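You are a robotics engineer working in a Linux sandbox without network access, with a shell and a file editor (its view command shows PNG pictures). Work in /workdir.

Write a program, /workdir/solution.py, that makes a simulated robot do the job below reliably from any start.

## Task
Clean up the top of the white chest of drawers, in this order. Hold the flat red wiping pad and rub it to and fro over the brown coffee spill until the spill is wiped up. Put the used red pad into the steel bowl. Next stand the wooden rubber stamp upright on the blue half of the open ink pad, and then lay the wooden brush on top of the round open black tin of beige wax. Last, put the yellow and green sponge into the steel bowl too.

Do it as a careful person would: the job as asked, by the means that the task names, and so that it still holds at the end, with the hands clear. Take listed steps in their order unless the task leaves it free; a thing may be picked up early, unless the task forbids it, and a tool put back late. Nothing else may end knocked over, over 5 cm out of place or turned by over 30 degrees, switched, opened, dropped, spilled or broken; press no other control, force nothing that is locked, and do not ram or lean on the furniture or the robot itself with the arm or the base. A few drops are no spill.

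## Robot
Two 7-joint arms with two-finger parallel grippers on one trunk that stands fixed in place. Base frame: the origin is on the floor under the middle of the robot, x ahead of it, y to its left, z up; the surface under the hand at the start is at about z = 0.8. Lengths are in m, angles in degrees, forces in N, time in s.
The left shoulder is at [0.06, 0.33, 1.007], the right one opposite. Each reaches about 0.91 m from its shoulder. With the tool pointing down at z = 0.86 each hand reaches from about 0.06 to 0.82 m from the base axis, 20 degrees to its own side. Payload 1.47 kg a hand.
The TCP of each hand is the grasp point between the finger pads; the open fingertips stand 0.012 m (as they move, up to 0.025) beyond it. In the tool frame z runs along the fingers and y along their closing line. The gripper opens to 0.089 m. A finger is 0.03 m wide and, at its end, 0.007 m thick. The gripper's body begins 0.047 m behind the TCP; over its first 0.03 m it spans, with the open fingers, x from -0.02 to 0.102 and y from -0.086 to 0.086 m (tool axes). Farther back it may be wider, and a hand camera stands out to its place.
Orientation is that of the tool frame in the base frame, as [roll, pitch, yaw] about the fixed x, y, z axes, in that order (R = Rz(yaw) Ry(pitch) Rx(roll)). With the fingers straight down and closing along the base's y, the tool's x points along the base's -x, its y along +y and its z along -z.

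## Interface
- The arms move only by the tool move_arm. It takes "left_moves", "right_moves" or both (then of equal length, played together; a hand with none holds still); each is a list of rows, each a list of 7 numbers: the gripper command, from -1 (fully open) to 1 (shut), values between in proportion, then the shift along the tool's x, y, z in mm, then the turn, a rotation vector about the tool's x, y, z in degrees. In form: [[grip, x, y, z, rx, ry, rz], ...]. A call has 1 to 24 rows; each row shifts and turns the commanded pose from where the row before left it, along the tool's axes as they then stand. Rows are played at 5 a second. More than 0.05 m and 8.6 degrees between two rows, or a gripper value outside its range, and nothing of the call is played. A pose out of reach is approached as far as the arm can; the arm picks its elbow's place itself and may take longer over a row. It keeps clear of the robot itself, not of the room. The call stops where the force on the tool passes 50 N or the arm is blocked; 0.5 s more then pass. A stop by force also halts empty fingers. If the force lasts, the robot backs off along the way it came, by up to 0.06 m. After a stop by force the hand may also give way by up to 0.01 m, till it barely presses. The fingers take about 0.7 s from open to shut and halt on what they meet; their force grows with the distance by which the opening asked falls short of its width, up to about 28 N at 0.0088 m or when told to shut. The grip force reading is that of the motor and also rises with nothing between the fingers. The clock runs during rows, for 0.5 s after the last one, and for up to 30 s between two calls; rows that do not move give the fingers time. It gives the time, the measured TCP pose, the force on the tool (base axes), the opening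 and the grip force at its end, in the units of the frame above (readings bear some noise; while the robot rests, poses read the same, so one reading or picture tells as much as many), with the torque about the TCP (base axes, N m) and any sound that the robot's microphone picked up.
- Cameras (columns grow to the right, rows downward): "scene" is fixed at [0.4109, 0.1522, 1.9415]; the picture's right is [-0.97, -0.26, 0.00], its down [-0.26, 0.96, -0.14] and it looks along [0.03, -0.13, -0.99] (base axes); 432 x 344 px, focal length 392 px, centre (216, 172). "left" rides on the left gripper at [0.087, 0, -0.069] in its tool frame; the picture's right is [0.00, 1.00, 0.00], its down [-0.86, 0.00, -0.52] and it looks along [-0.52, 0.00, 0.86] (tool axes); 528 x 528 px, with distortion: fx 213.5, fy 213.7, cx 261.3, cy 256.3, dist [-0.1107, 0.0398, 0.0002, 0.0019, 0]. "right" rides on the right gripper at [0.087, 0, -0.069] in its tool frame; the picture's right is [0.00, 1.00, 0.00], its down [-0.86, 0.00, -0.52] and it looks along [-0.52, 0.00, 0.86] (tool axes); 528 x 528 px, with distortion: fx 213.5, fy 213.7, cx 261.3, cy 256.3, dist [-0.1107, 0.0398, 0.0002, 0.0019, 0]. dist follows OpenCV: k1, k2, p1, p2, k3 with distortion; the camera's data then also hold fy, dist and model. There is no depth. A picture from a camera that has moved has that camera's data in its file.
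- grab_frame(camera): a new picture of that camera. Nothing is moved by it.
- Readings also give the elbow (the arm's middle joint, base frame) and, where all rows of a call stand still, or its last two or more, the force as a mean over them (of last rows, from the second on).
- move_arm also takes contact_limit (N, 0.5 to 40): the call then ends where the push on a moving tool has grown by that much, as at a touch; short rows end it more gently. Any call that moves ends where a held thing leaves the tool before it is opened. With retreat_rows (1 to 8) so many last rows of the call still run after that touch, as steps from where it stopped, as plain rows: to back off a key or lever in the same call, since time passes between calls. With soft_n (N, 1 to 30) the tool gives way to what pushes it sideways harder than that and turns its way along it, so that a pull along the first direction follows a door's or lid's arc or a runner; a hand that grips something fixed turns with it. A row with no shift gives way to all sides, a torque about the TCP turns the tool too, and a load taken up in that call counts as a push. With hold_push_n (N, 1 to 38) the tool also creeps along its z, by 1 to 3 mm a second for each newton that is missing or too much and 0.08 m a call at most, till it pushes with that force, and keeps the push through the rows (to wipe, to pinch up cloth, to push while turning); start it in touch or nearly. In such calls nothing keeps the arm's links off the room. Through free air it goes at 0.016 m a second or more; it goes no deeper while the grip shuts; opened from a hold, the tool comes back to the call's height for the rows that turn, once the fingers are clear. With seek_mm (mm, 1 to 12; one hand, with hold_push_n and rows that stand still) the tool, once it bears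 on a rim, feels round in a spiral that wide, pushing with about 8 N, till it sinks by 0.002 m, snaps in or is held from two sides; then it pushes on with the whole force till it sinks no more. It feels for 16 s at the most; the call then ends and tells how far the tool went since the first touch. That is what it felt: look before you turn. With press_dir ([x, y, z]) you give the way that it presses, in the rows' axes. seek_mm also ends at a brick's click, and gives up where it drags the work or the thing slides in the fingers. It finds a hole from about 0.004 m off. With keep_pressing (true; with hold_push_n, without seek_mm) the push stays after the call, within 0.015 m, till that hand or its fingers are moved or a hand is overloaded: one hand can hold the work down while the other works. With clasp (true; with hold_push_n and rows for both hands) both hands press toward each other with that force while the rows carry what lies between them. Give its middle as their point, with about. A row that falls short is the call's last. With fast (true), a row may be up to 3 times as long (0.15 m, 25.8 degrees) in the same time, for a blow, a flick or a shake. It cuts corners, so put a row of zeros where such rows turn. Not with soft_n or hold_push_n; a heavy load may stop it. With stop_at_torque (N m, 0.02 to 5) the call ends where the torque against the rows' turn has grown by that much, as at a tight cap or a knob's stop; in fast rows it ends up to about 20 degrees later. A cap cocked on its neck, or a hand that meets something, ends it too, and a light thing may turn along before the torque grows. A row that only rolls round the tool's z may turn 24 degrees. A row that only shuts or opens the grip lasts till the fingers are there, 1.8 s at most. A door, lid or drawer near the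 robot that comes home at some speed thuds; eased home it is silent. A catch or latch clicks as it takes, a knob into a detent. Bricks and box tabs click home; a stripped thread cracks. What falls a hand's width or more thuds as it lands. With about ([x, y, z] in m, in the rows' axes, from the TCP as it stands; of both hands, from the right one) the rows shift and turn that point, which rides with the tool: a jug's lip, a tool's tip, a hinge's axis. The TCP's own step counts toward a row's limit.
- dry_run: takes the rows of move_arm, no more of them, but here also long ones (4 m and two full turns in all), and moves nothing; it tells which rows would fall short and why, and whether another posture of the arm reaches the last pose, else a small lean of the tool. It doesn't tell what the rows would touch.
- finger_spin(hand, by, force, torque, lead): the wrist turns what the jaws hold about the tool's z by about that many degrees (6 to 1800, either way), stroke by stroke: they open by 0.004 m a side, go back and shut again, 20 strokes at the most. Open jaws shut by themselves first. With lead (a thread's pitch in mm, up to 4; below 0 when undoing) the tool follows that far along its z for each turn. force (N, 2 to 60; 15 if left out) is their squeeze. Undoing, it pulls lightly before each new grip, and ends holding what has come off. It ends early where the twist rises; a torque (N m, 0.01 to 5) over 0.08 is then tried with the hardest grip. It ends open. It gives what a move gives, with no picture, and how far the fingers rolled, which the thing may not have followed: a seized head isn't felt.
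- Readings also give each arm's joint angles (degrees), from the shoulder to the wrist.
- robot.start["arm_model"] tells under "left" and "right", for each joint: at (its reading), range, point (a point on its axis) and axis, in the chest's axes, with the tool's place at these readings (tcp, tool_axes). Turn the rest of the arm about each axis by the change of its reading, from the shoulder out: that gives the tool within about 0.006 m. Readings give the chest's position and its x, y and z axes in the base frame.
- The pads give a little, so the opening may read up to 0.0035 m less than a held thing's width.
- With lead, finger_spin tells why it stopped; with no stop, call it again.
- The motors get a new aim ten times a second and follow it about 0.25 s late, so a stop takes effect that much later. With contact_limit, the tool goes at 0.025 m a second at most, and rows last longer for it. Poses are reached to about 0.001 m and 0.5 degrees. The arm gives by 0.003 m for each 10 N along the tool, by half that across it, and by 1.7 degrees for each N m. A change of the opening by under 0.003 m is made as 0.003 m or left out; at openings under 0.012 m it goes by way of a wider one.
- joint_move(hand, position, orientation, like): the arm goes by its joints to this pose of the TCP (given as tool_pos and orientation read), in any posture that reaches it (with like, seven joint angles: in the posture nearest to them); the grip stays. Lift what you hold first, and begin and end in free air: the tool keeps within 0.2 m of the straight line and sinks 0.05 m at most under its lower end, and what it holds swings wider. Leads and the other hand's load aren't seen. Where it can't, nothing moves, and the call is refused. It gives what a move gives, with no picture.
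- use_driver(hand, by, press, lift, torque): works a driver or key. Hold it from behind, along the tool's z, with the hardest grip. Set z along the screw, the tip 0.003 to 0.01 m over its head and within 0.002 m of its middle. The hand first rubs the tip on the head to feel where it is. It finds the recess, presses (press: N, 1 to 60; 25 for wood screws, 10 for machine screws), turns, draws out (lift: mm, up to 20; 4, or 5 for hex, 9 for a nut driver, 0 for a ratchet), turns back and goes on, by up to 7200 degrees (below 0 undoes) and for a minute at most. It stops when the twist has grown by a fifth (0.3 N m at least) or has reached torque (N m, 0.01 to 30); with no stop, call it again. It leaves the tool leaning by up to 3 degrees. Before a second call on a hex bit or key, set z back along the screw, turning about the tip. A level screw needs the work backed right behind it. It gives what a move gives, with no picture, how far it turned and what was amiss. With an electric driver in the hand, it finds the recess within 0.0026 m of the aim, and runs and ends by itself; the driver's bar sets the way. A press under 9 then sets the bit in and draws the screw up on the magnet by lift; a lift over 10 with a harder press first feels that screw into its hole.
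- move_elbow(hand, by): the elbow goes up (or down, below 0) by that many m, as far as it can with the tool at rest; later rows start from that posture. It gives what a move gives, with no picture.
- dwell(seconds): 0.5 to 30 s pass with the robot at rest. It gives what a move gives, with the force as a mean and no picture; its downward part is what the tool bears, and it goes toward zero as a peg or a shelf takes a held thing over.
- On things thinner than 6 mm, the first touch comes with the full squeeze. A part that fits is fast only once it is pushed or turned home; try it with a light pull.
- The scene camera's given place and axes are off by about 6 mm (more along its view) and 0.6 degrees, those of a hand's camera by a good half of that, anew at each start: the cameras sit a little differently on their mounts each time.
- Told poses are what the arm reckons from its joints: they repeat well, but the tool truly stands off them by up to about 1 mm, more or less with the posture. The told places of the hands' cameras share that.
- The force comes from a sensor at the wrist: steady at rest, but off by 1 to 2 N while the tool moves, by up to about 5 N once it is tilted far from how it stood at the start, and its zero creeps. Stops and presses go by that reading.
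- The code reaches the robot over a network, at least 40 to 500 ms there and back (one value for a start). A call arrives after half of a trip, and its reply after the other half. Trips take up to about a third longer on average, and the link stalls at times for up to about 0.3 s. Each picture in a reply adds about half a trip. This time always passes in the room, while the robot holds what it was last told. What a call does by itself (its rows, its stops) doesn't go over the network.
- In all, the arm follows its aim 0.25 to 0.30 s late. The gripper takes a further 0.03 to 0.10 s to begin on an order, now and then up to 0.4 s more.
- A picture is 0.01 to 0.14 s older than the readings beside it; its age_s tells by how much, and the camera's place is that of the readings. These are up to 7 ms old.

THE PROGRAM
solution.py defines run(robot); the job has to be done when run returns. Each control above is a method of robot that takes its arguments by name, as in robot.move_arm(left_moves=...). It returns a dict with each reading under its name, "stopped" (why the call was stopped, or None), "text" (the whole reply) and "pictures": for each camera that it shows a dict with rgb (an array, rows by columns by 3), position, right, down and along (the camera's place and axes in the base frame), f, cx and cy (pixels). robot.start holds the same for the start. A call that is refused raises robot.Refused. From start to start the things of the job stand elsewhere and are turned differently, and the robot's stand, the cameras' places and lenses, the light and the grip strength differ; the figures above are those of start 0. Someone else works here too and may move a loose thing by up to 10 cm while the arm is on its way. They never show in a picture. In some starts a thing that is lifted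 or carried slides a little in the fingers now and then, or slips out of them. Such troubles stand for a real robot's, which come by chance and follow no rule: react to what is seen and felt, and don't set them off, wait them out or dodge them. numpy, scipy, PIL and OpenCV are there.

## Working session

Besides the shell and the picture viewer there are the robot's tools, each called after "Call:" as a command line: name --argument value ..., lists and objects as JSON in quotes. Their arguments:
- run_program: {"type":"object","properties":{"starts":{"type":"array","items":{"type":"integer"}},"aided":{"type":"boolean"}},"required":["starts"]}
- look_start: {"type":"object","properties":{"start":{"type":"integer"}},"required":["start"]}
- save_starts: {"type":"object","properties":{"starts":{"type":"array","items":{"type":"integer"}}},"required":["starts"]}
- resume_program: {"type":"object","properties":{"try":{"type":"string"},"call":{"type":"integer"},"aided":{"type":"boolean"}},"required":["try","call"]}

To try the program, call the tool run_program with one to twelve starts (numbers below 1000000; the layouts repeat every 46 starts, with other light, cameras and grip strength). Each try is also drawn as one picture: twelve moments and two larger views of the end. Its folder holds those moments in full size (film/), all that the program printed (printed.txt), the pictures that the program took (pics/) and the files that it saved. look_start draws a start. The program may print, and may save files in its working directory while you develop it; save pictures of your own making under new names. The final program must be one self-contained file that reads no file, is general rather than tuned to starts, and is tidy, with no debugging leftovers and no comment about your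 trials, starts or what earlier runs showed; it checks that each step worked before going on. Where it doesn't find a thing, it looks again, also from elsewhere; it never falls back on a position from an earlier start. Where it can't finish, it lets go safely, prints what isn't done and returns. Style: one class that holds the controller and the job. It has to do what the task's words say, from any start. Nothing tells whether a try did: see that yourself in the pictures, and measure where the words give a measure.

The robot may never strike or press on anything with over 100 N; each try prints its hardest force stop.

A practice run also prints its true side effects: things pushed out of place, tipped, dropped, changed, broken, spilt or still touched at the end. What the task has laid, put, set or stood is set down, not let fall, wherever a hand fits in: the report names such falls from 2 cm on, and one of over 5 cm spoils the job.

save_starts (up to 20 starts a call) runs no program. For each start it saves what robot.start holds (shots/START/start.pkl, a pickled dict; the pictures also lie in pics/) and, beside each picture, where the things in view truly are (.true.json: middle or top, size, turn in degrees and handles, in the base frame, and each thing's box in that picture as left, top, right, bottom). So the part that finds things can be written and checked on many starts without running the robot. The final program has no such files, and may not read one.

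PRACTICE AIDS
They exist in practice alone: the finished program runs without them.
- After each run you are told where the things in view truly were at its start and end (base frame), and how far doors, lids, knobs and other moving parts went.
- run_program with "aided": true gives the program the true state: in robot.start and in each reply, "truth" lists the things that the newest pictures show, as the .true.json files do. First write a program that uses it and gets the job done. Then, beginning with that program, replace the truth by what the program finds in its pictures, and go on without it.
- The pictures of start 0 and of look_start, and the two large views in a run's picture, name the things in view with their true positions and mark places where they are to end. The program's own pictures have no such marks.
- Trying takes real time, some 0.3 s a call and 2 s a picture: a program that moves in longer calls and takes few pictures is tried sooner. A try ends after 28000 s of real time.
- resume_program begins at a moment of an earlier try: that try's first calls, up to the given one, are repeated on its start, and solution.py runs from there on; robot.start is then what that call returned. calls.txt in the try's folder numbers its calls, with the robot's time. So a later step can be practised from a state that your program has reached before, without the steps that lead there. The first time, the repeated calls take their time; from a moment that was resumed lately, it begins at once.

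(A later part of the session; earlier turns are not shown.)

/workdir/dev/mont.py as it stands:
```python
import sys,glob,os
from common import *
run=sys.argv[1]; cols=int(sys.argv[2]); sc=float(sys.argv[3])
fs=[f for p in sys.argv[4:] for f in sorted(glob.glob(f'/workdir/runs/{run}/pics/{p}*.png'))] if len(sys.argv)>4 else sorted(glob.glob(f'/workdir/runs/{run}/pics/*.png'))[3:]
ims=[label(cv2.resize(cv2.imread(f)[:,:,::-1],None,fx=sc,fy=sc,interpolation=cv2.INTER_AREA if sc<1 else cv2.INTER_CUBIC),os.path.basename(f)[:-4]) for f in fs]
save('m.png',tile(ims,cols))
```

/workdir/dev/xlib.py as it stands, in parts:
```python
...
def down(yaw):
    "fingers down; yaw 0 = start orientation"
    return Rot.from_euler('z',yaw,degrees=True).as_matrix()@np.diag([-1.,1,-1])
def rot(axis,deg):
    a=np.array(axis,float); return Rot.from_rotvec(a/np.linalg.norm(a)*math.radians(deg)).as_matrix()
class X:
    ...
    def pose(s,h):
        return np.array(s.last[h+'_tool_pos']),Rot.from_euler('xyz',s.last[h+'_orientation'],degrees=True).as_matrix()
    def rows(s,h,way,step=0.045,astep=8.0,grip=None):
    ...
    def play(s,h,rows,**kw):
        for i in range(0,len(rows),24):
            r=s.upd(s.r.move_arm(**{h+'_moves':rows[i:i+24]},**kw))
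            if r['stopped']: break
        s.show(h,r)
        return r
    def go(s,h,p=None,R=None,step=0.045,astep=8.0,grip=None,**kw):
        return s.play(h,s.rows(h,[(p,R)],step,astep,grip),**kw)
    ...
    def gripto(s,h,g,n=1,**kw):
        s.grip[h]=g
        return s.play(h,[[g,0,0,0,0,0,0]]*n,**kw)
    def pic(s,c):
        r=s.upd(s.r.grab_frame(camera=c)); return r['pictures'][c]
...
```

View /workdir/view/m.png

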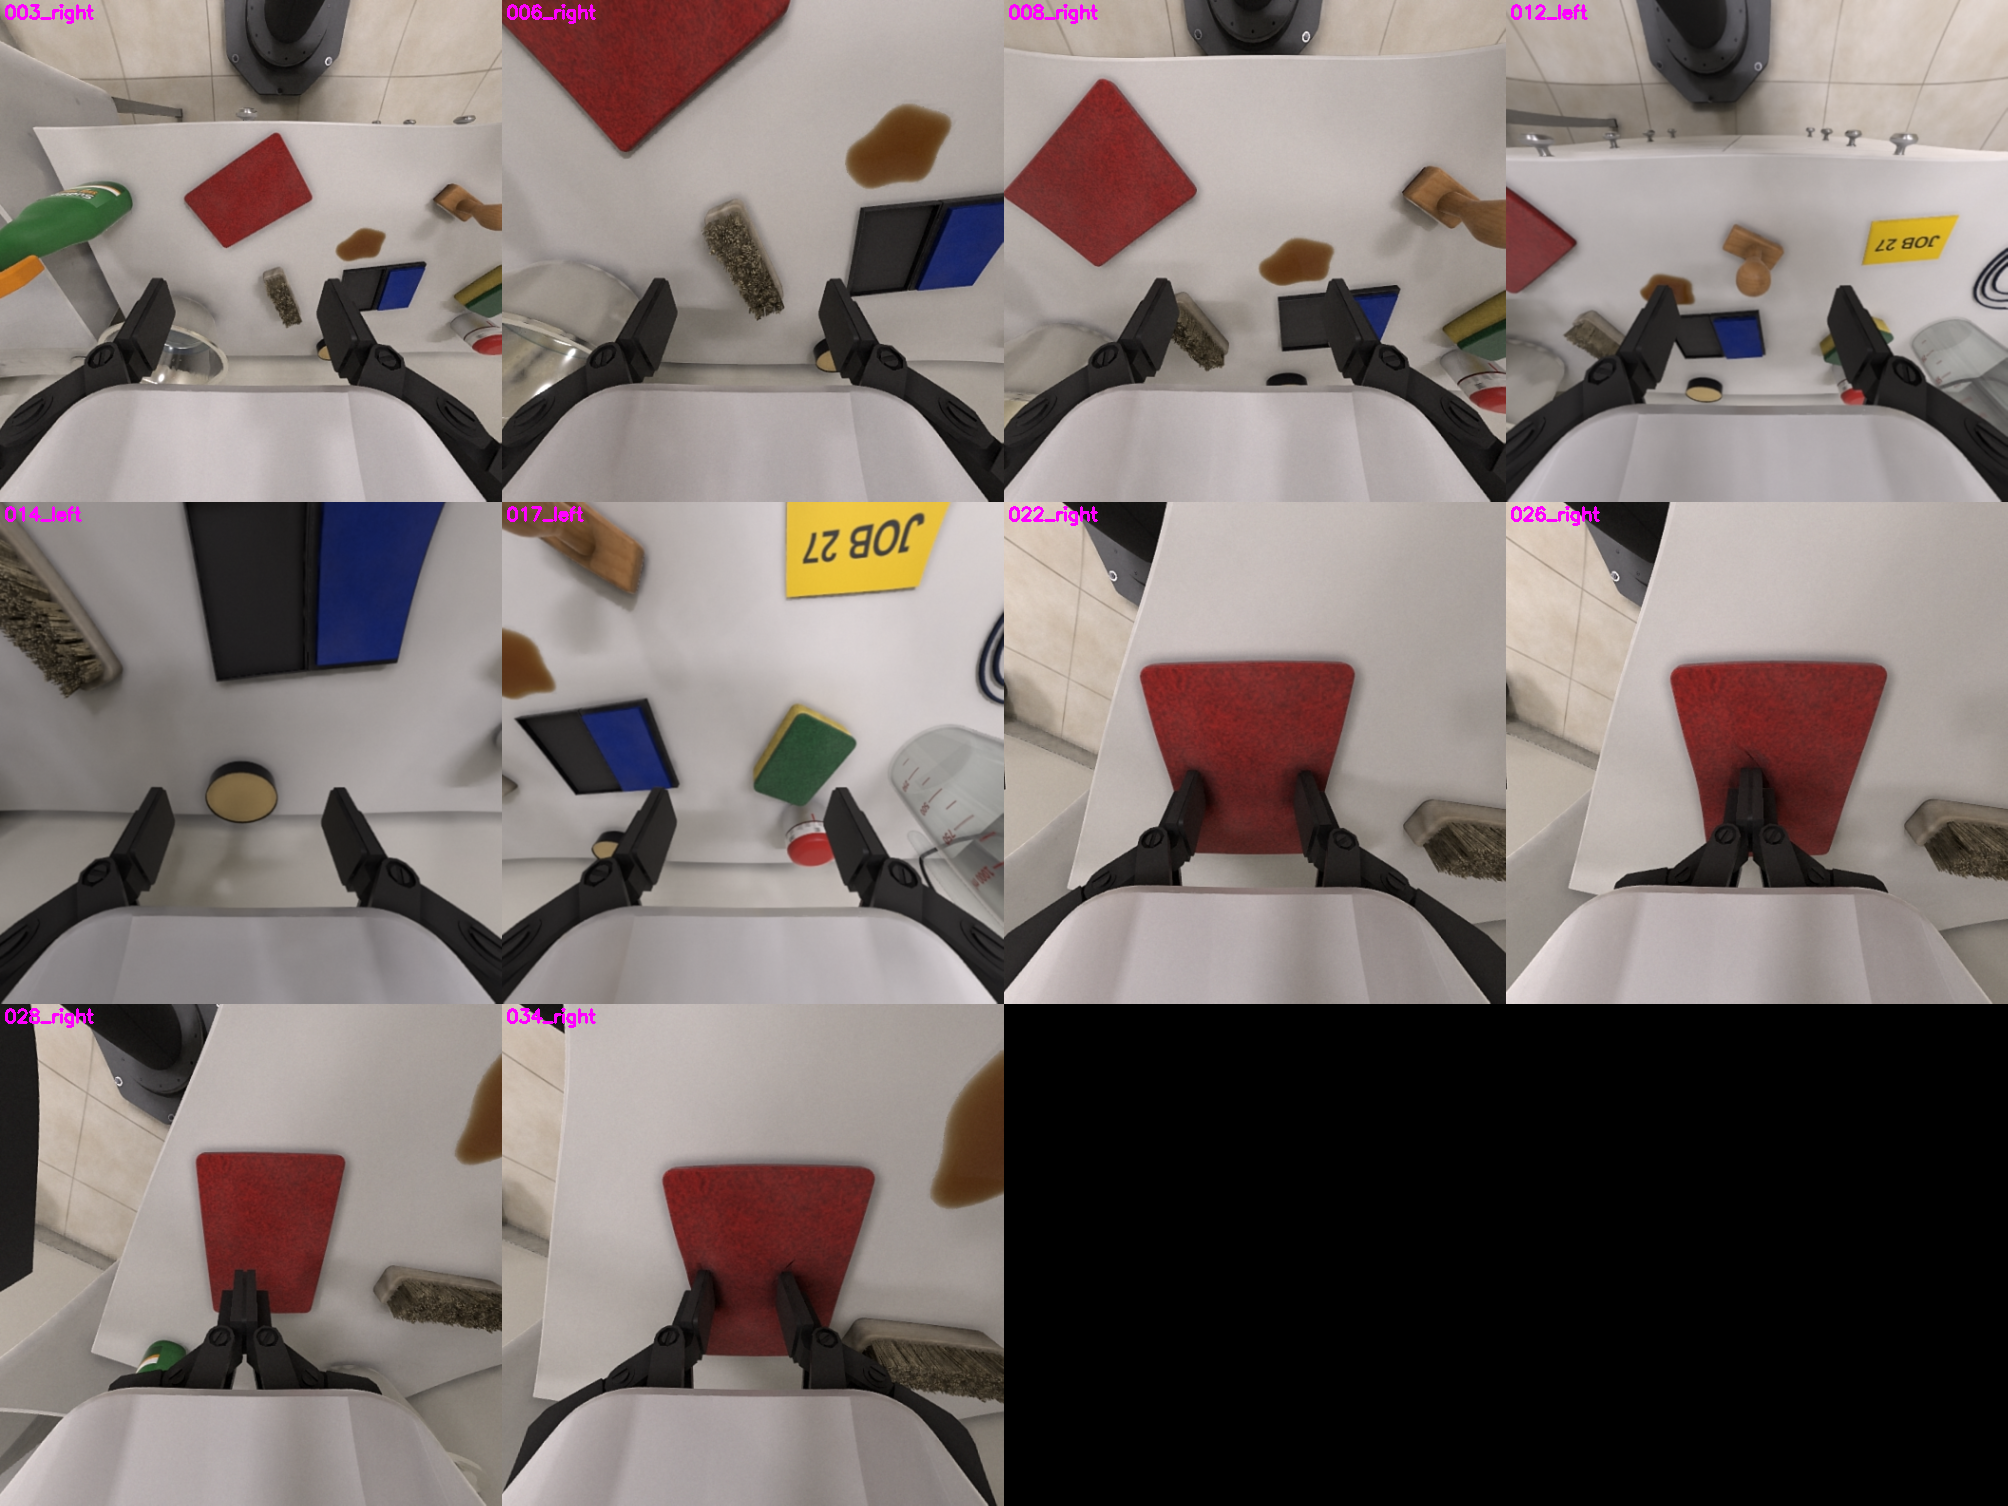

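```bash
cd /workdir/dev; cat > e2.py <<'E'
def run(robot):
    x=X(robot)
    T=dict(x.truth)
    x.go('left',[0.36,0.30,1.15],down(0))
    yaw0=T['scouring pad']['yaw']
    for off,push,g in [(90,15,-1),(90,25,-1),(90,6,-1),(0,20,-0.8)]:
        print('=====',off,push,g)
        x.pic('right')
        t=x.truth['scouring pad']; print(t)
        pad=np.array(t['centre'])
        yaw=(t.get('yaw',yaw0)+off+90)%180-90
        x.go('right',[pad[0],pad[1],0.90],down(yaw),grip=g)
        x.go('right',[pad[0],pad[1],0.84],down(yaw),grip=g)
        r=x.go('right',[pad[0],pad[1],0.80],step=0.005,contact_limit=4)
        r=x.gripto('right',g,3,hold_push_n=push)
        x.pic('right')
        r=x.gripto('right',1,5,hold_push_n=push)
        x.pic('right'); print(x.truth['scouring pad'])
        x.go('right',[pad[0],pad[1],0.90],step=0.015)
        x.pic('right'); print(x.truth['scouring pad'])
        x.pic('left')
        x.go('right',[pad[0],pad[1],0.845],step=0.015,contact_limit=4)
        x.gripto('right',-1)
        x.go('right',[pad[0],pad[1],0.92])
E
cat xlib.py e2.py > ../solution.py
```

```text
(no output)
```

Call:
run_program --starts '[0]' --aided true

```text
start 0: the program ran to its end; ended at 76 s after 57 calls; force stops 0; side effects: scouring pad was laid on the spill, not wiped over it; picture: runs/005_start0/film.png
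truly, at the start (base frame, m): scouring pad middle [0.431, -0.134, 0.805], turned 123.0 degrees; steel bowl middle [0.693, -0.281, 0.848], turned 95.0 degrees; rubber stamp middle [0.434, 0.168, 0.839], turned 62.0 degrees; ink pad middle [0.603, 0.147, 0.807], turned -173.0 degrees; pale wax brush middle [0.613, -0.071, 0.818], turned 113.0 degrees; open tin of shoe wax middle [0.789, 0.064, 0.809], turned 11.0 degrees; sponge middle [0.604, 0.326, 0.816]; proofer spray trigger middle [0.43, -0.301, 0.98], turned to -0.0 degrees (shut 0.0, open 20.0); proofer spray middle [0.43, -0.332, 0.912], turned -90.0 degrees
truly, at the end (base frame, m): scouring pad middle [0.425, -0.148, 0.804]; steel bowl middle [0.693, -0.281, 0.848], turned 95.0 degrees; rubber stamp middle [0.434, 0.168, 0.839], turned 62.0 degrees; ink pad middle [0.603, 0.147, 0.807], turned -173.0 degrees; pale wax brush middle [0.613, -0.071, 0.818], turned 113.0 degrees; open tin of shoe wax middle [0.789, 0.064, 0.809], turned 11.0 degrees; sponge middle [0.604, 0.326, 0.816], turned -25.0 degrees; proofer spray middle [0.43, -0.332, 0.912], turned -90.0 degrees; top right supply chest drawer middle [0.521, -0.137, 0.68], slid to 0.0 (shut 0.0, open 0.393); ink pad lid middle [0.611, 0.074, 0.802], turned to 180.0 degrees (shut 0.0, open 180.0); job card middle [0.43, 0.35, 0.801], turned -85.0 degrees; second right supply chest drawer middle [0.52, -0.137, 0.515], slid to 0.0 (shut 0.0, open 0.393); navy shoelace middle [0.473, 0.527, 0.802]; measuring jug middle [0.635, 0.49, 0.872], turned 0.0 degrees
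truly, parts that move: proofer spray trigger turns from 0 (shut) to 20 (open) degrees: -0 at the start, -0 to -0 on the way, -0 at the end; top right supply chest drawer slides from 0 (shut) to 393 (open) mm: 0 at the start, 0 to 0 on the way, 0 at the end; ink pad lid turns from 0 (shut) to 180 (open) degrees: 180 at the start, 180 to 180 on the way, 180 at the end; second right supply chest drawer slides from 0 (shut) to 393 (open) mm: 0 at the start, 0 to 0 on the way, 0 at the end
-28.5, -71.4, 132.5, -30.9, 61.3, -161.1] stop None []
===== 0 20 -0.8
{'name': 'scouring pad', 'centre': [0.429, -0.144, 0.804], 'corners': [[0.494, -0.205, 0.808], [0.46, -0.061, 0.808], [0.365, -0.084, 0.808], [0.399, -0.228, 0.808]], 'top_z': 0.808}
t=58.3 right [0.4287, -0.1448, 0.8995] [180.0, 0.1, 123.0] F [-0.2, -0.3, -0.3] T [0.04, -0.02, 0.02] gap 0.08 gf 0.0 q [89.5, -12.1, -61.3, 134.8, -13.6, 51.8, -85.7] stop None []
t=59.5 right [0.4288, -0.1438, 0.8405] [-179.6, -0.1, 123.2] F [0.1, 0.0, -0.1] T [0.0, 0.02, 0.01] gap 0.08 gf 0.2 q [93.3, 2.8, -66.5, 138.5, 4.0, 40.8, -99.4] stop None []
t=61.5 right [0.4296, -0.1433, 0.8216] [-179.6, -0.1, 123.2] F [-0.6, -0.5, 3.0] T [0.03, -0.03, 0.0] gap 0.0803 gf 0.6 q [92.4, 9.3, -65.2, 138.9, 13.8, 38.4, -106.6] stop stopped in row 6 (right hand): the force on the tool changed by as much as was asked; the commanded pose now lies on the row's line, as far along as the tool got []
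t=62.7 right [0.4312, -0.1424, 0.8176] [-179.8, -0.1, 123.1] F [-2.2, -1.3, 17.5] T [-0.16, 0.27, 0.01] gap 0.0835 gf 9.5 q [90.9, 10.7, -63.6, 138.7, 15.9, 37.8, -108.1] stop None []
t=69.4 right [0.4336, -0.1412, 0.8281] [179.3, -0.3, 122.9] F [-0.7, -0.6, 19.4] T [-0.01, 0.02, -0.03] gap 0.0 gf 7.5 q [92.2, 7.7, -65.3, 138.7, 12.1, 38.1, -105.3] stop None []
{'name': 'scouring pad', 'centre': [0.429, -0.146, 0.806], 'corners': [[0.502, -0.196, 0.805], [0.449, -0.061, 0.806], [0.357, -0.095, 0.805], [0.411, -0.231, 0.807]], 'top_z': 0.814}
t=70.9 right [0.4254, -0.1441, 0.8639] [179.8, -0.3, 123.1] F [0.0, -0.1, -0.1] T [0.03, 0.0, -0.01] gap 0.0009 gf 0.0 q [93.9, -6.7, -66.8, 138.3, -8.3, 44.5, -89.9] stop stopped in row 4 (right hand): the held thing left the tool; the commanded pose is now the measured one []
{'name': 'scouring pad', 'centre': [0.425, -0.148, 0.804], 'corners': [[0.495, -0.202, 0.808], [0.448, -0.062, 0.808], [0.356, -0.093, 0.801], [0.403, -0.233, 0.808]], 'top_z': 0.808}
t=72.9 right [0.4294, -0.1446, 0.8448] [-180.0, -0.3, 123.0] F [-0.1, -0.1, 0.2] T [0.02, -0.01, 0.01] gap 0.0009 gf 0.1 q [95.4, 1.1, -68.8, 138.7, 2.0, 40.9, -97.9] stop None []
t=74.6 right [0.4295, -0.1444, 0.845] [179.9, -0.3, 123.0] F [-0.2, -0.3, 0.2] T [0.04, -0.03, 0.0] gap 0.0887 gf 0.0 q [95.4, 1.0, -68.8, 138.7, 1.9, 40.9, -97.9] stop None []
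t=75.7 right [0.4286, -0.1438, 0.9197] [179.7, -0.3, 123.0] F [-0.3, 0.3, 0.0] T [-0.03, -0.03, -0.02] gap 0.0887 gf 0.1 q [89.7, -15.9, -60.3, 133.1, -16.3, 55.7, -83.4] stop None []
```

```bash
cd /workdir/dev; grep -vE '^\{' ../runs/005_start0/printed.txt | sed 's/ q \[[^]]*\]//' | cut -c1-210; python3 mont.py 005_start0 5 0.7
```

```text
t=2.2 left [0.3599, 0.3003, 1.1498] [-180.0, 0.0, -180.0] F [-0.2, -0.1, -0.2] T [0.03, -0.03, 0.0] gap 0.0887 gf 0.0 stop None []
===== 90 15 -1
t=4.7 right [0.4314, -0.1342, 0.8991] [-180.0, -0.1, -147.0] F [0.1, -0.1, 0.2] T [0.02, 0.01, 0.02] gap 0.0887 gf 0.1 stop None []
t=5.8 right [0.4305, -0.1326, 0.8417] [179.9, -0.1, -147.0] F [0.0, 0.8, 0.3] T [-0.08, 0.0, 0.01] gap 0.0887 gf 0.0 stop None []
t=7.8 right [0.4317, -0.1337, 0.8192] [179.9, 0.1, -147.1] F [0.0, 0.2, 2.9] T [-0.02, -0.01, 0.01] gap 0.0887 gf 0.5 stop stopped in row 7 (right hand): the force on the tool changed by as much as was asked; t
t=9.1 right [0.4327, -0.1334, 0.8163] [180.0, 0.3, -147.1] F [-2.7, -1.6, 14.0] T [0.01, 0.03, -0.01] gap 0.0899 gf 2.2 stop None []
t=15.9 right [0.4346, -0.1318, 0.8292] [180.0, 0.5, -147.0] F [0.2, -0.3, 16.1] T [0.03, -0.02, 0.01] gap 0.0 gf 12.5 stop None []
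t=17.3 right [0.43, -0.1357, 0.8629] [179.8, 0.2, -146.9] F [-0.2, -0.2, 0.0] T [0.03, -0.03, 0.0] gap 0.0 gf 0.1 stop stopped in row 3 (right hand): the held thing left the tool; the commanded pose is now the 
t=19.2 right [0.4305, -0.1336, 0.8448] [179.8, 0.0, -146.9] F [0.0, -0.1, 0.0] T [0.01, 0.0, 0.0] gap 0.0 gf 0.1 stop None []
t=20.8 right [0.4305, -0.1338, 0.8448] [179.8, 0.0, -146.9] F [0.0, 0.1, 0.0] T [-0.02, -0.01, 0.0] gap 0.0887 gf 0.0 stop None []
t=21.8 right [0.4315, -0.1342, 0.9198] [179.8, 0.2, -146.9] F [0.2, 0.1, 0.0] T [-0.01, 0.02, 0.0] gap 0.0887 gf 0.2 stop None []
===== 90 25 -1
t=23.0 right [0.4274, -0.1362, 0.9004] [179.9, 0.0, -146.9] F [0.4, 0.0, 0.0] T [0.0, 0.06, 0.0] gap 0.0887 gf 0.1 stop None []
t=24.0 right [0.4281, -0.1365, 0.8404] [179.8, -0.1, -147.0] F [-0.1, -0.1, 0.0] T [0.01, -0.01, 0.0] gap 0.0887 gf 0.0 stop None []
t=26.1 right [0.4295, -0.1356, 0.8187] [-179.7, -0.1, -146.9] F [-0.4, 0.2, 2.9] T [0.0, -0.04, 0.0] gap 0.0887 gf 0.7 stop stopped in row 7 (right hand): the force on the tool changed by as much as was asked; 
t=27.4 right [0.4308, -0.1342, 0.8144] [-179.6, 0.2, -146.9] F [-4.1, -2.2, 22.4] T [-0.05, 0.04, -0.05] gap 0.0911 gf 4.4 stop None []
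t=29.5 right [0.4321, -0.1315, 0.8249] [-180.0, 0.7, -147.0] F [-4.0, -2.5, 30.7] T [0.04, 0.11, 0.06] gap 0.0612 gf 16.0 stop None []
t=31.7 right [0.4257, -0.1401, 0.8873] [-179.9, 0.3, -147.0] F [0.4, 0.0, 0.3] T [0.01, 0.03, 0.01] gap 0.0075 gf 12.6 stop None []
t=34.3 right [0.4275, -0.1369, 0.861] [-179.8, 0.2, -147.0] F [0.2, 0.1, 3.7] T [-0.01, 0.01, 0.01] gap 0.0075 gf 12.0 stop stopped in row 3 (right hand): the force on the tool changed by as much as was asked; 
t=35.8 right [0.4263, -0.1376, 0.8596] [-179.8, 0.0, -147.0] F [0.1, -0.1, -0.1] T [0.02, 0.02, 0.0] gap 0.0884 gf 0.1 stop None []
t=36.9 right [0.4283, -0.1363, 0.9199] [-179.9, 0.2, -147.0] F [0.0, 0.0, -0.2] T [-0.01, 0.01, 0.0] gap 0.0884 gf 0.0 stop None []
===== 90 6 -1
t=38.0 right [0.4224, -0.1408, 0.8997] [-179.8, 0.0, -147.0] F [-0.2, 0.2, -0.4] T [-0.04, -0.01, 0.01] gap 0.0887 gf 0.1 stop None []
t=39.0 right [0.4229, -0.1408, 0.8403] [180.0, -0.5, -147.0] F [-0.3, -0.2, 0.0] T [0.04, -0.03, 0.01] gap 0.0884 gf 0.2 stop None []
t=41.1 right [0.4237, -0.1401, 0.8186] [-180.0, -0.3, -147.0] F [-0.7, -0.8, 3.7] T [-0.02, -0.01, 0.01] gap 0.0887 gf 1.3 stop stopped in row 7 (right hand): the force on the tool changed by as much as was ask
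t=42.4 right [0.4237, -0.14, 0.8181] [-180.0, -0.3, -147.0] F [-1.1, -1.2, 5.8] T [0.02, 0.0, -0.01] gap 0.0893 gf 1.2 stop None []
t=46.7 right [0.4243, -0.1403, 0.8317] [180.0, 0.1, -147.1] F [0.9, 0.1, 6.0] T [0.04, -0.04, 0.0] gap 0.0075 gf 17.3 stop None []
t=48.6 right [0.4223, -0.1416, 0.8973] [179.9, 0.0, -147.1] F [-0.1, 0.0, -0.3] T [0.01, -0.02, 0.0] gap 0.0072 gf 17.0 stop None []
t=51.7 right [0.4236, -0.1407, 0.8612] [180.0, -0.1, -147.1] F [-0.4, -0.1, 3.9] T [-0.01, 0.01, -0.01] gap 0.0072 gf 16.3 stop stopped in row 4 (right hand): the force on the tool changed by as much as was ask
t=53.9 right [0.4232, -0.1406, 0.8614] [-179.9, -0.2, -147.1] F [0.1, -0.4, 0.0] T [0.06, 0.01, 0.01] gap 0.0887 gf 0.1 stop None []
t=55.0 right [0.4227, -0.1416, 0.9187] [179.9, -0.1, -147.1] F [-0.1, -0.2, 0.1] T [0.02, -0.02, 0.01] gap 0.0887 gf 0.1 stop None []
===== 0 20 -0.8
t=58.3 right [0.4287, -0.1448, 0.8995] [180.0, 0.1, 123.0] F [-0.2, -0.3, -0.3] T [0.04, -0.02, 0.02] gap 0.08 gf 0.0 stop None []
t=59.5 right [0.4288, -0.1438, 0.8405] [-179.6, -0.1, 123.2] F [0.1, 0.0, -0.1] T [0.0, 0.02, 0.01] gap 0.08 gf 0.2 stop None []
t=61.5 right [0.4296, -0.1433, 0.8216] [-179.6, -0.1, 123.2] F [-0.6, -0.5, 3.0] T [0.03, -0.03, 0.0] gap 0.0803 gf 0.6 stop stopped in row 6 (right hand): the force on the tool changed by as much as was asked;
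t=62.7 right [0.4312, -0.1424, 0.8176] [-179.8, -0.1, 123.1] F [-2.2, -1.3, 17.5] T [-0.16, 0.27, 0.01] gap 0.0835 gf 9.5 stop None []
t=69.4 right [0.4336, -0.1412, 0.8281] [179.3, -0.3, 122.9] F [-0.7, -0.6, 19.4] T [-0.01, 0.02, -0.03] gap 0.0 gf 7.5 stop None []
t=70.9 right [0.4254, -0.1441, 0.8639] [179.8, -0.3, 123.1] F [0.0, -0.1, -0.1] T [0.03, 0.0, -0.01] gap 0.0009 gf 0.0 stop stopped in row 4 (right hand): the held thing left the tool; the commanded pose is now
t=72.9 right [0.4294, -0.1446, 0.8448] [-180.0, -0.3, 123.0] F [-0.1, -0.1, 0.2] T [0.02, -0.01, 0.01] gap 0.0009 gf 0.1 stop None []
t=74.6 right [0.4295, -0.1444, 0.845] [179.9, -0.3, 123.0] F [-0.2, -0.3, 0.2] T [0.04, -0.03, 0.0] gap 0.0887 gf 0.0 stop None []
t=75.7 right [0.4286, -0.1438, 0.9197] [179.7, -0.3, 123.0] F [-0.3, 0.3, 0.0] T [-0.03, -0.03, -0.02] gap 0.0887 gf 0.1 stop None []
```

View /workdir/view/m.png

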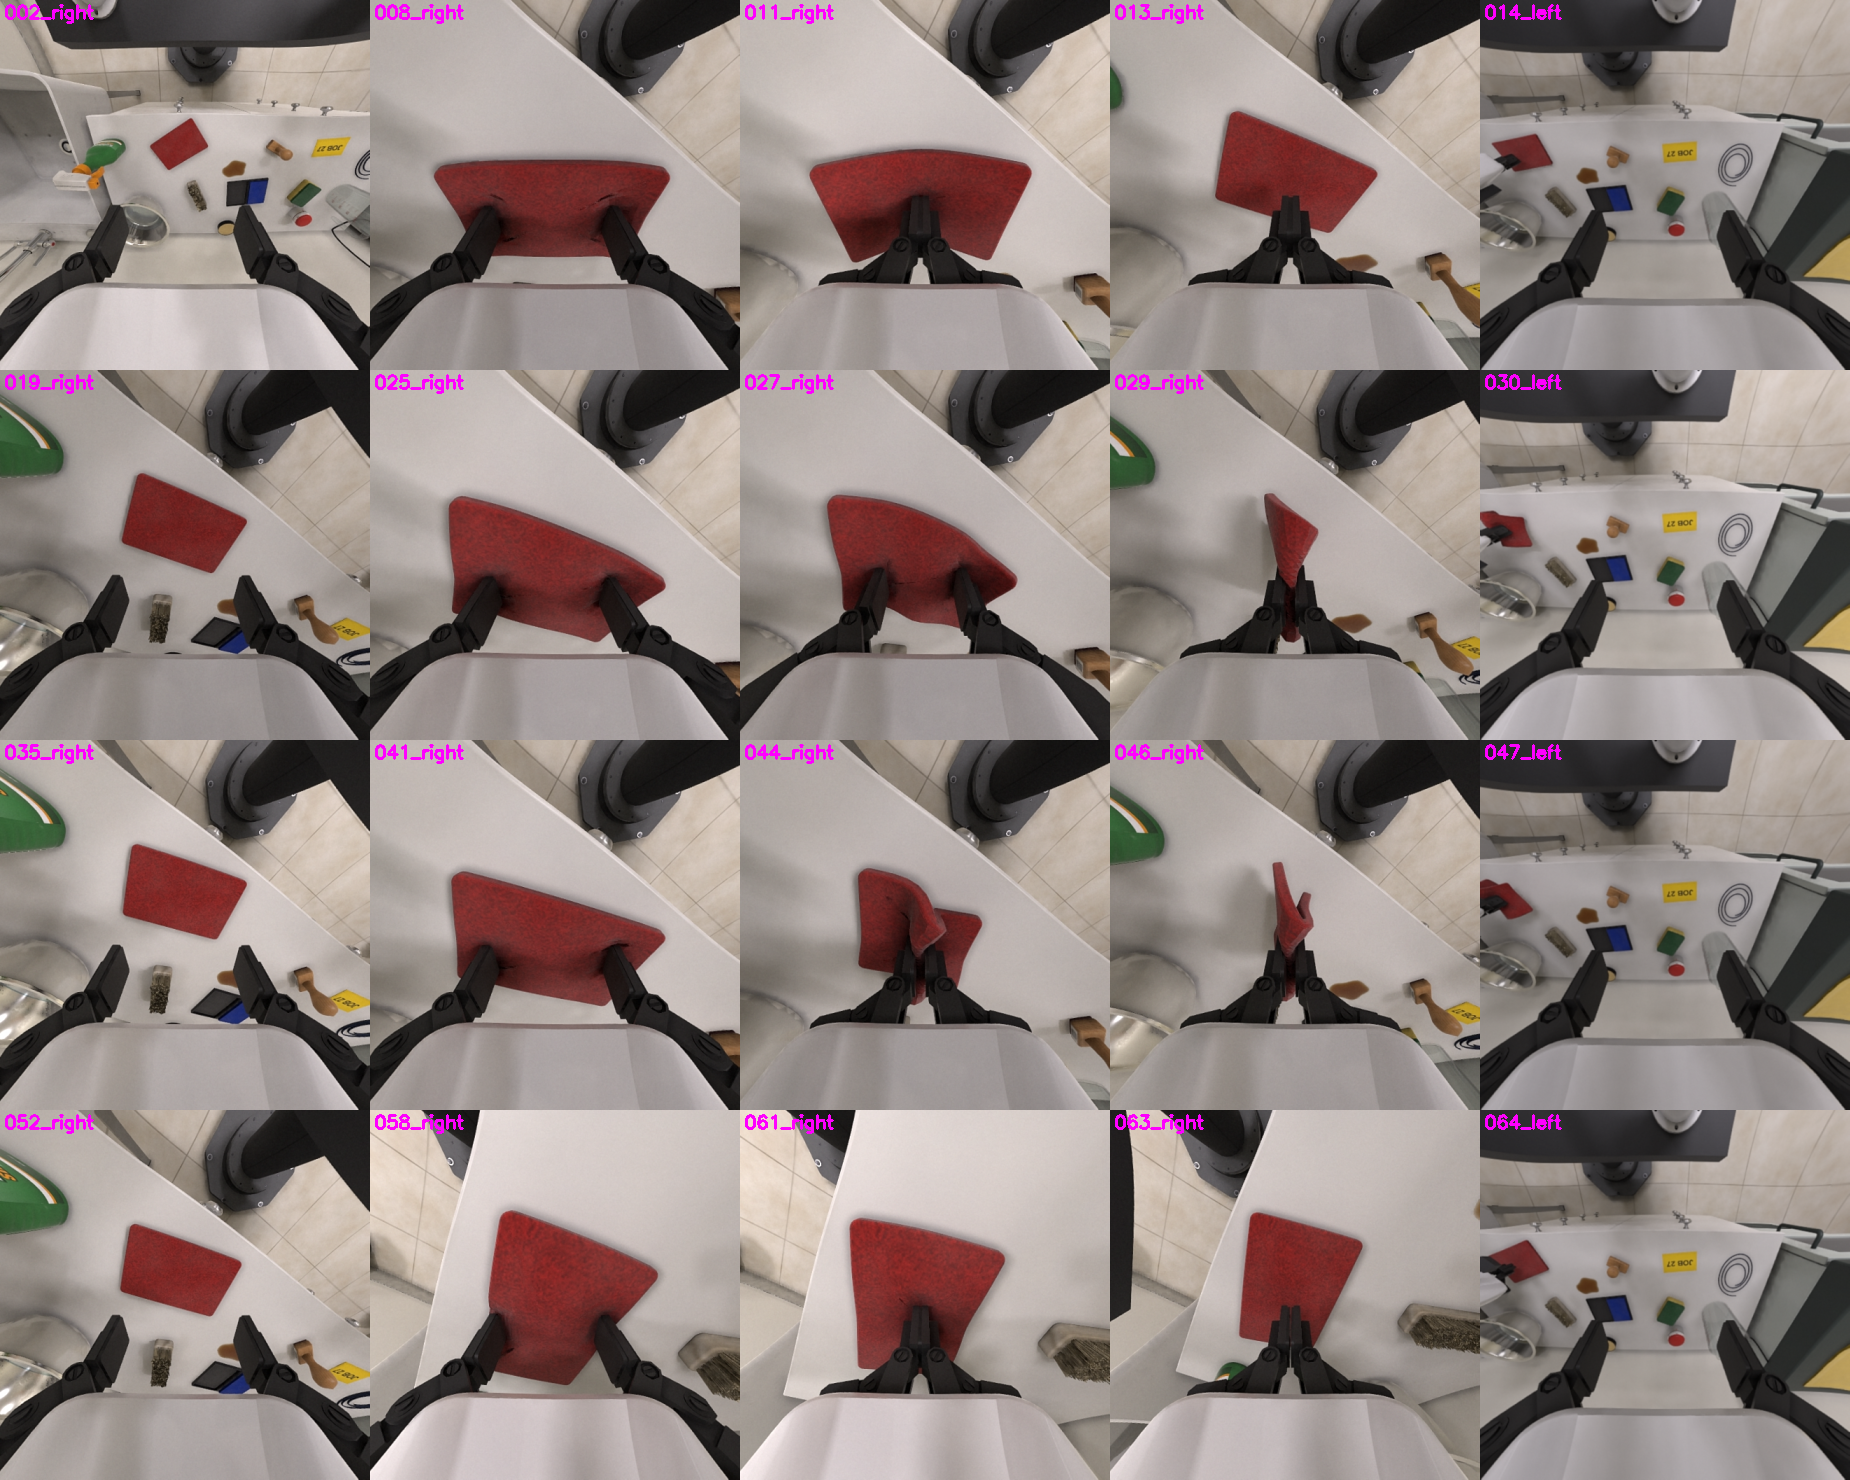

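```bash
cd /workdir/dev; cat >> xlib.py <<'E'
    def pad(s):
        t=s.truth['scouring pad']; c=np.array(t['centre'])
        if 'corners' in t:
            k=np.array(t['corners']); e=max([k[1]-k[0],k[2]-k[1]],key=np.linalg.norm)
            return c,math.degrees(math.atan2(e[1],e[0]))
        return c,t['yaw']
E
cat > e3.py <<'E'
def run(robot):
    x=X(robot)
    x.show=lambda h,r:None
    x.go('left',[0.36,0.30,1.15],down(0))
    res=[]
    trials=[(0,3,0),(0,6,0),(0,9,0),(15,3,0),(15,6,0),(15,9,0),(30,3,0),(30,6,0),(0,3,0.025),(0,6,0.025),(0,2,0),(0,4.5,0)]
    for off,push,side in trials:
        x.pic('right')
        pad,yaw0=x.pad()
        yaw=(yaw0+90+off+120)%180-120
        R=down(yaw); pad=pad+side*R[:,0]
        x.go('right',[pad[0],pad[1],0.90],R,grip=-1)
        x.go('right',[pad[0],pad[1],0.832],R)
        r=x.go('right',[pad[0],pad[1],0.80],step=0.005,contact_limit=min(push,3))
        r=x.gripto('right',-1,2,hold_push_n=push); z0=r['right_tool_pos'][2]; f0=r['right_ft_force'][2]
        t0=r['t']
        r=x.gripto('right',1,5,hold_push_n=push); a=(r['right_finger_gap'],r['right_grasp_force'],r['right_tool_pos'][2],r['right_ft_force'][2],round(r['t']-t0,1))
        x.pic('right')
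        r=x.go('right',[pad[0],pad[1],0.88],step=0.015)
        print((off,push,side),z0,f0,a,'lifted',r['right_finger_gap'],r['right_grasp_force'],r['stopped'])
        x.go('right',[0.43,-0.15,0.87],step=0.015)
        x.go('right',[0.43,-0.15,0.845],step=0.015)
        x.gripto('right',-1)
        x.go('right',[0.43,-0.15,0.92])
E
cat xlib.py e3.py > ../solution.py
```

```text
(no output)
```

Call:
run_program --starts '[0,1]' --aided true

```text
start 0: the program ran to its end; ended at 208 s after 145 calls; force stops 0; side effects: none; picture: runs/006_start0/film.png
truly, at the start (base frame, m): scouring pad middle [0.431, -0.134, 0.805], turned 123.0 degrees; steel bowl middle [0.693, -0.281, 0.848], turned 95.0 degrees; rubber stamp middle [0.434, 0.168, 0.839], turned 62.0 degrees; ink pad middle [0.603, 0.147, 0.807], turned -173.0 degrees; pale wax brush middle [0.613, -0.071, 0.818], turned 113.0 degrees; open tin of shoe wax middle [0.789, 0.064, 0.809], turned 11.0 degrees; sponge middle [0.604, 0.326, 0.816]; proofer spray trigger middle [0.43, -0.301, 0.98], turned to -0.0 degrees (shut 0.0, open 20.0); proofer spray middle [0.43, -0.332, 0.912], turned -90.0 degrees
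truly, at the end (base frame, m): scouring pad middle [0.388, -0.102, 0.804]; steel bowl middle [0.693, -0.281, 0.848], turned 95.0 degrees; rubber stamp middle [0.434, 0.168, 0.839], turned 62.0 degrees; ink pad middle [0.603, 0.147, 0.807], turned -173.0 degrees; pale wax brush middle [0.613, -0.071, 0.818], turned 113.0 degrees; open tin of shoe wax middle [0.789, 0.064, 0.809], turned 11.0 degrees; sponge middle [0.604, 0.326, 0.816], turned -25.0 degrees; proofer spray trigger middle [0.43, -0.301, 0.98], turned to -0.0 degrees (shut 0.0, open 20.0); proofer spray middle [0.43, -0.332, 0.912], turned -90.0 degrees; top right supply chest drawer middle [0.521, -0.137, 0.68], slid to 0.0 (shut 0.0, open 0.393); ink pad lid middle [0.611, 0.074, 0.802], turned to 180.0 degrees (shut 0.0, open 180.0); job card middle [0.43, 0.35, 0.801], turned -85.0 degrees; second right supply chest drawer middle [0.52, -0.137, 0.515], slid to 0.0 (shut 0.0, open 0.393); navy shoelace middle [0.473, 0.527, 0.802]; measuring jug middle [0.635, 0.49, 0.872], turned 0.0 degrees
truly, parts that move: proofer spray trigger turns from 0 (shut) to 20 (open) degrees: -0 at the start, -0 to -0 on the way, -0 at the end; top right supply chest drawer slides from 0 (shut) to 393 (open) mm: 0 at the start, 0 to 0 on the way, 0 at the end; ink pad lid turns from 0 (shut) to 180 (open) degrees: 180 at the start, 180 to 180 on the way, 180 at the end; second right supply chest drawer slides from 0 (shut) to 393 (open) mm: 0 at the start, 0 to 0 on the way, 0 at the end
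(0, 3, 0) 0.8191 2.2 (0.0064, 21.5, 0.8331, 3.8, 3.9) lifted 0.0064 21.3 None
(0, 6, 0) 0.8184 4.6 (0.0072, 16.9, 0.8317, 6.4, 4.1) lifted 0.0072 16.1 None
(0, 9, 0) 0.8182 6.9 (0.0, 15.5, 0.8301, 9.5, 4.2) lifted 0.0 15.1 None
(15, 3, 0) 0.8185 2.7 (0.0075, 17.2, 0.8327, 2.9, 3.8) lifted 0.0072 15.9 None
(15, 6, 0) 0.8176 5.1 (0.0067, 20.3, 0.8321, 6.7, 4.0) lifted 0.0064 20.2 None
(15, 9, 0) 0.8176 7.2 (0.0075, 18.5, 0.8305, 9.8, 4.1) lifted 0.0072 17.9 None
(30, 3, 0) 0.8187 3.1 (0.0061, 20.8, 0.8329, 2.7, 3.9) lifted 0.0061 20.5 None
(30, 6, 0) 0.8186 4.3 (0.0, 10.3, 0.8292, 6.0, 6.4) lifted 0.0 0.0 stopped in row 3 (right hand): the held thing left the tool; the commanded pose is now the measured one
(0, 3, 0.025) 0.819 2.7 (0.0, 7.3, 0.8301, 3.0, 6.5) lifted 0.0 22.5 stopped in row 3 (right hand): the held thing left the tool; the commanded pose is now the measured one
(0, 6, 0.025) 0.8187 4.4 (0.0, 0.3, 0.8294, 6.5, 6.5) lifted 0.0 22.1 stopped in row 3 (right hand): the held thing left the tool; the commanded pose is now the measured one
(0, 2, 0) 0.8197 2.1 (0.0072, 17.5, 0.8331, 2.9, 3.9) lifted 0.0072 17.3 None
(0, 4.5, 0) 0.8163 3.6 (0.0064, 20.9, 0.8303, 4.2, 4.0) lifted 0.0064 21.0 None

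start 1: the program ran to its end; ended at 217 s after 145 calls; force stops 0; side effects: scouring pad on the floor; picture: runs/006_start1/film.png
truly, at the start (base frame, m): scouring pad middle [0.434, -0.205, 0.805], turned 105.0 degrees; steel bowl middle [0.724, -0.263, 0.848], turned 136.0 degrees; rubber stamp middle [0.411, 0.009, 0.839], turned 163.0 degrees; ink pad middle [0.614, 0.12, 0.807], turned -90.0 degrees; pale wax brush middle [0.647, 0.008, 0.818], turned -116.0 degrees; open tin of shoe wax middle [0.794, 0.113, 0.809], turned 138.0 degrees; sponge middle [0.58, 0.26, 0.816]; proofer spray trigger middle [0.43, -0.351, 0.98], turned to -0.0 degrees (shut 0.0, open 20.0); proofer spray middle [0.43, -0.382, 0.912], turned -90.0 degrees; job card middle [0.43, 0.3, 0.801], turned -85.0 degrees
truly, at the end (base frame, m): scouring pad middle [0.274, 0.143, 0.004]; steel bowl middle [0.724, -0.263, 0.848], turned 136.0 degrees; rubber stamp middle [0.411, 0.009, 0.839], turned 163.0 degrees; ink pad middle [0.614, 0.12, 0.807], turned -90.0 degrees; pale wax brush middle [0.647, 0.008, 0.818], turned -116.0 degrees; open tin of shoe wax middle [0.794, 0.113, 0.809], turned 138.0 degrees; sponge middle [0.58, 0.26, 0.816], turned 101.0 degrees; proofer spray trigger middle [0.43, -0.351, 0.98], turned to -0.0 degrees (shut 0.0, open 20.0); proofer spray middle [0.43, -0.382, 0.912], turned -90.0 degrees; top right supply chest drawer middle [0.521, -0.187, 0.68], slid to -0.0 (shut 0.0, open 0.393); job card middle [0.43, 0.3, 0.801], turned -85.0 degrees; ink pad lid middle [0.687, 0.12, 0.802], turned to 180.0 degrees (shut 0.0, open 180.0); navy shoelace middle [0.473, 0.477, 0.802]; measuring jug middle [0.635, 0.44, 0.872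], turned 0.0 degrees; second right supply chest drawer middle [0.52, -0.187, 0.515], slid to 0.0 (shut 0.0, open 0.393)
truly, parts that move: proofer spray trigger turns from 0 (shut) to 20 (open) degrees: -0 at the start, -0 to -0 on the way, -0 at the end; top right supply chest drawer slides from 0 (shut) to 393 (open) mm: 0 at the start, 0 to 0 on the way, -0 at the end; second right supply chest drawer slides from 0 (shut) to 393 (open) mm: 0 at the start, 0 to 0 on the way, 0 at the end; ink pad lid turns from 0 (shut) to 180 (open) degrees: 180 at the start, 180 to 180 on the way, 180 at the end; top left supply chest drawer slides from 0 (shut) to 393 (open) mm: 0 at the start, 0 to 0 on the way, 0 at the end; second left supply chest drawer slides from 0 (shut) to 393 (open) mm: 0 at the start, 0 to 0 on the way, 0 at the end
(0, 3, 0) 0.8193 2.2 (0.0067, 21.1, 0.833, 3.4, 3.8) lifted 0.0064 20.2 None
(0, 6, 0) 0.8183 4.9 (0.0064, 21.9, 0.8316, 6.7, 4.0) lifted 0.0064 21.2 None
(0, 9, 0) 0.812 11.9 (0.0, 21.5, 0.8244, 6.7, 2.3) lifted 0.0 21.0 None
(15, 3, 0) 0.7982 0.2 (0.0, 21.6, 0.7927, 0.2, 2.2) lifted 0.0 22.8 None
(15, 6, 0) 0.7956 0.2 (0.0, 20.8, 0.7844, 0.1, 2.2) lifted 0.0 20.4 None
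(15, 9, 0) 0.793 0.0 (0.0, 22.6, 0.7774, 0.1, 2.2) lifted 0.0 22.5 None
(30, 3, 0) 0.7979 0.1 (0.0, 22.4, 0.792, 0.0, 2.2) lifted 0.0 21.5 None
(30, 6, 0) 0.7958 0.3 (0.0, 23.2, 0.7844, 0.3, 2.1) lifted 0.0 21.8 None
(0, 3, 0.025) 0.7978 0.2 (0.0, 20.3, 0.793, 0.1, 2.2) lifted 0.0 20.4 None
(0, 6, 0.025) 0.8744 0.0 (0.0, 23.4, 0.869, 0.1, 2.0) lifted 0.0 22.5 None
(0, 2, 0) 0.8915 0.1 (0.0, 22.0, 0.8881, 0.1, 2.2) lifted 0.0 22.3 None
(0, 4.5, 0) 0.8896 0.1 (0.0, 22.0, 0.8815, 0.0, 2.2) lifted 0.0 22.4 None
```

```bash
cd /workdir/dev; ls ../runs/006_start1/pics | grep png | head -12; python3 mont.py 006_start1 4 0.8 00[1-9] 01 02 03 04
```

```text
000_left.png
000_right.png
000_scene.png
002_right.png
010_right.png
017_right.png
024_right.png
031_right.png
039_right.png
046_right.png
054_right.png
061_right.png
```

View /workdir/view/m.png

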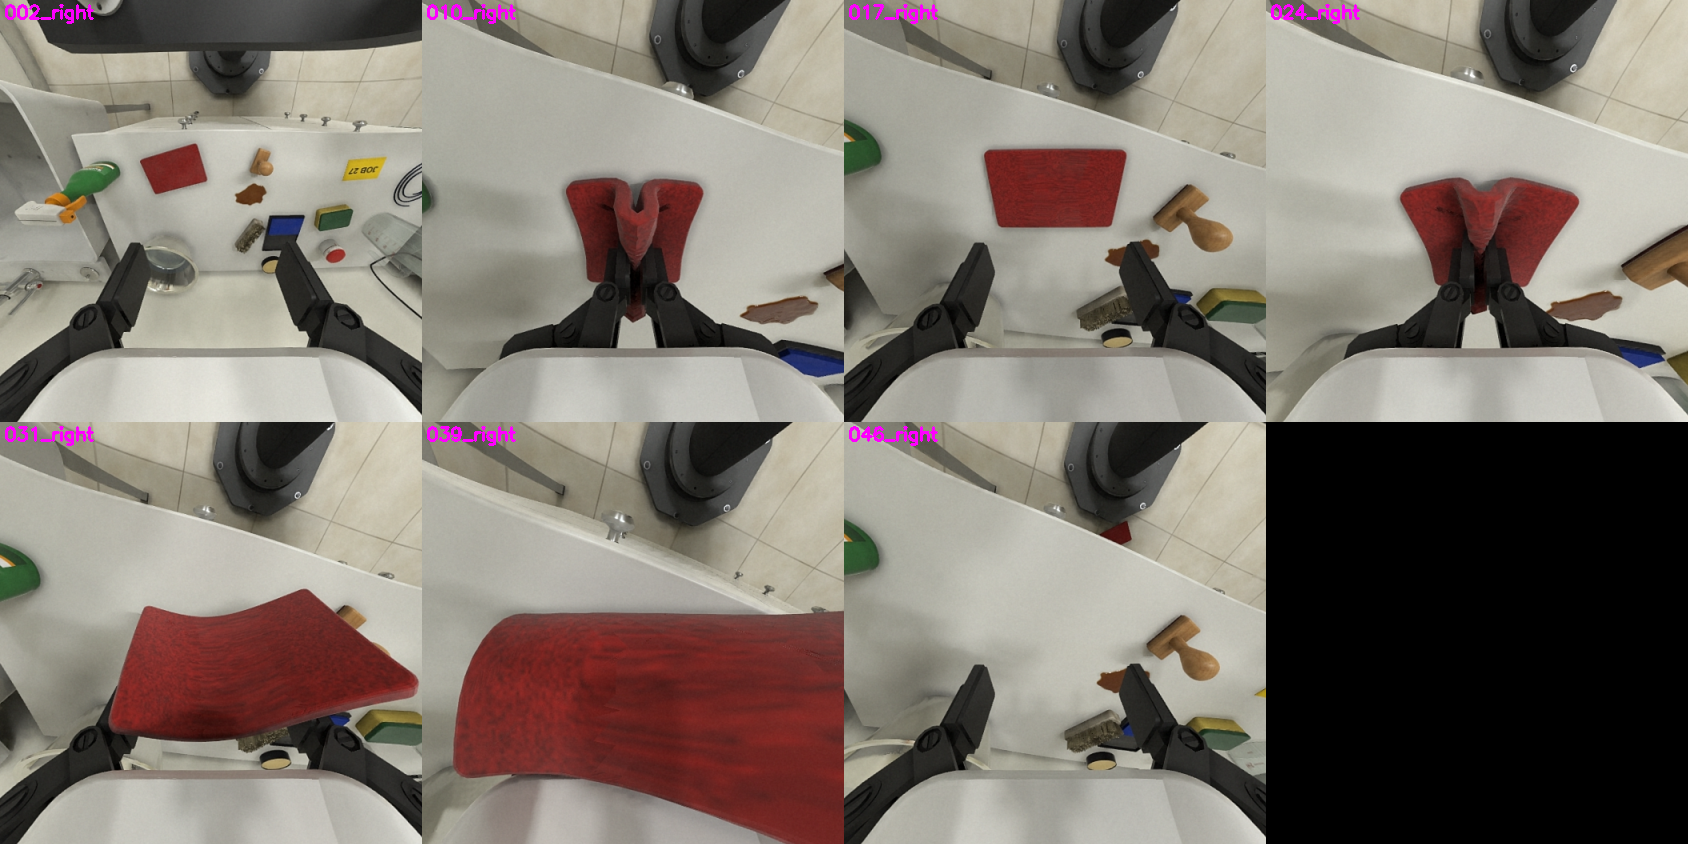

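```bash
cd /workdir/dev; cat > e4.py <<'E'
def run(robot):
    x=X(robot)
    T=dict(x.truth)
    x.go('left',[0.45,0.27,1.02],down(-70))
    x.pic('left')
    pad,yaw0=x.pad()
    yaw=(yaw0+90+120)%180-120
    R=down(yaw)
    x.go('right',[pad[0],pad[1],0.95],R,grip=-1)
    x.go('right',[pad[0],pad[1],0.832],R)
    r=x.go('right',[pad[0],pad[1],0.80],step=0.005,contact_limit=3)
    r=x.gripto('right',-1,2,hold_push_n=3)
    r=x.gripto('right',1,5,hold_push_n=3)
    x.go('right',[pad[0],pad[1],0.90],step=0.015)
    x.pic('right'); x.pic('left'); print(x.truth['scouring pad'])
    R=down(0)
    S=np.array([0.50,0.0,0])
    x.go('right',S+[0,-0.08,0.90],R)
    x.go('right',S+[0,-0.08,0.82],R,step=0.01,contact_limit=6)
    x.pic('right'); x.pic('left'); print(x.truth['scouring pad'])
    r=x.gripto('right',1,2,hold_push_n=6)
    x.pic('right'); x.pic('left'); print(x.truth['scouring pad'])
    for k,d in enumerate([0.05,0.08,0.10,0.10]):
        p,_=x.pose('right')
        x.play('right',x.rows('right',[([S[0],S[1]-0.08+d,p[2]],R),([S[0],S[1]-0.10,p[2]],R)],step=0.02),hold_push_n=6)
        x.pic('right'); x.pic('left'); print(x.truth['scouring pad'])
    p,_=x.pose('right')
    x.go('right',[p[0],p[1],0.98],step=0.02)
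    x.pic('right'); x.pic('left'); print(x.truth['scouring pad'])
    b=np.array(T['steel bowl']['centre'])
    x.go('right',[b[0]-0.02,b[1]+0.03,0.99],down(20))
    x.pic('right'); x.pic('left')
    x.go('right',[b[0],b[1],0.87],down(20),step=0.01,contact_limit=3)
    x.pic('right'); print(x.truth['scouring pad'])
    x.gripto('right',-1)
    x.pic('right'); print(x.truth['scouring pad'])
    x.go('right',[b[0]-0.02,b[1],0.98],down(20))
    x.pic('right'); print(x.truth['scouring pad'])
    x.go('right',[0.45,-0.15,1.05],down(0))
    x.go('left',[0.5,0.25,1.0],down(90)); x.go('left',[0.5,0.25,1.0],down(180),grip=1)
    x.go('left',[0.75,0.25,0.95],rot([0,1,0],-65)@down(180))
    x.pic('left')
    x.go('left',[0.92,0.25,0.95],step=0.005,contact_limit=3)
    x.pic('left')
    x.go('left',[0.70,0.25,0.97])
E
cat xlib.py e4.py > ../solution.py
```

```text
(no output)
```

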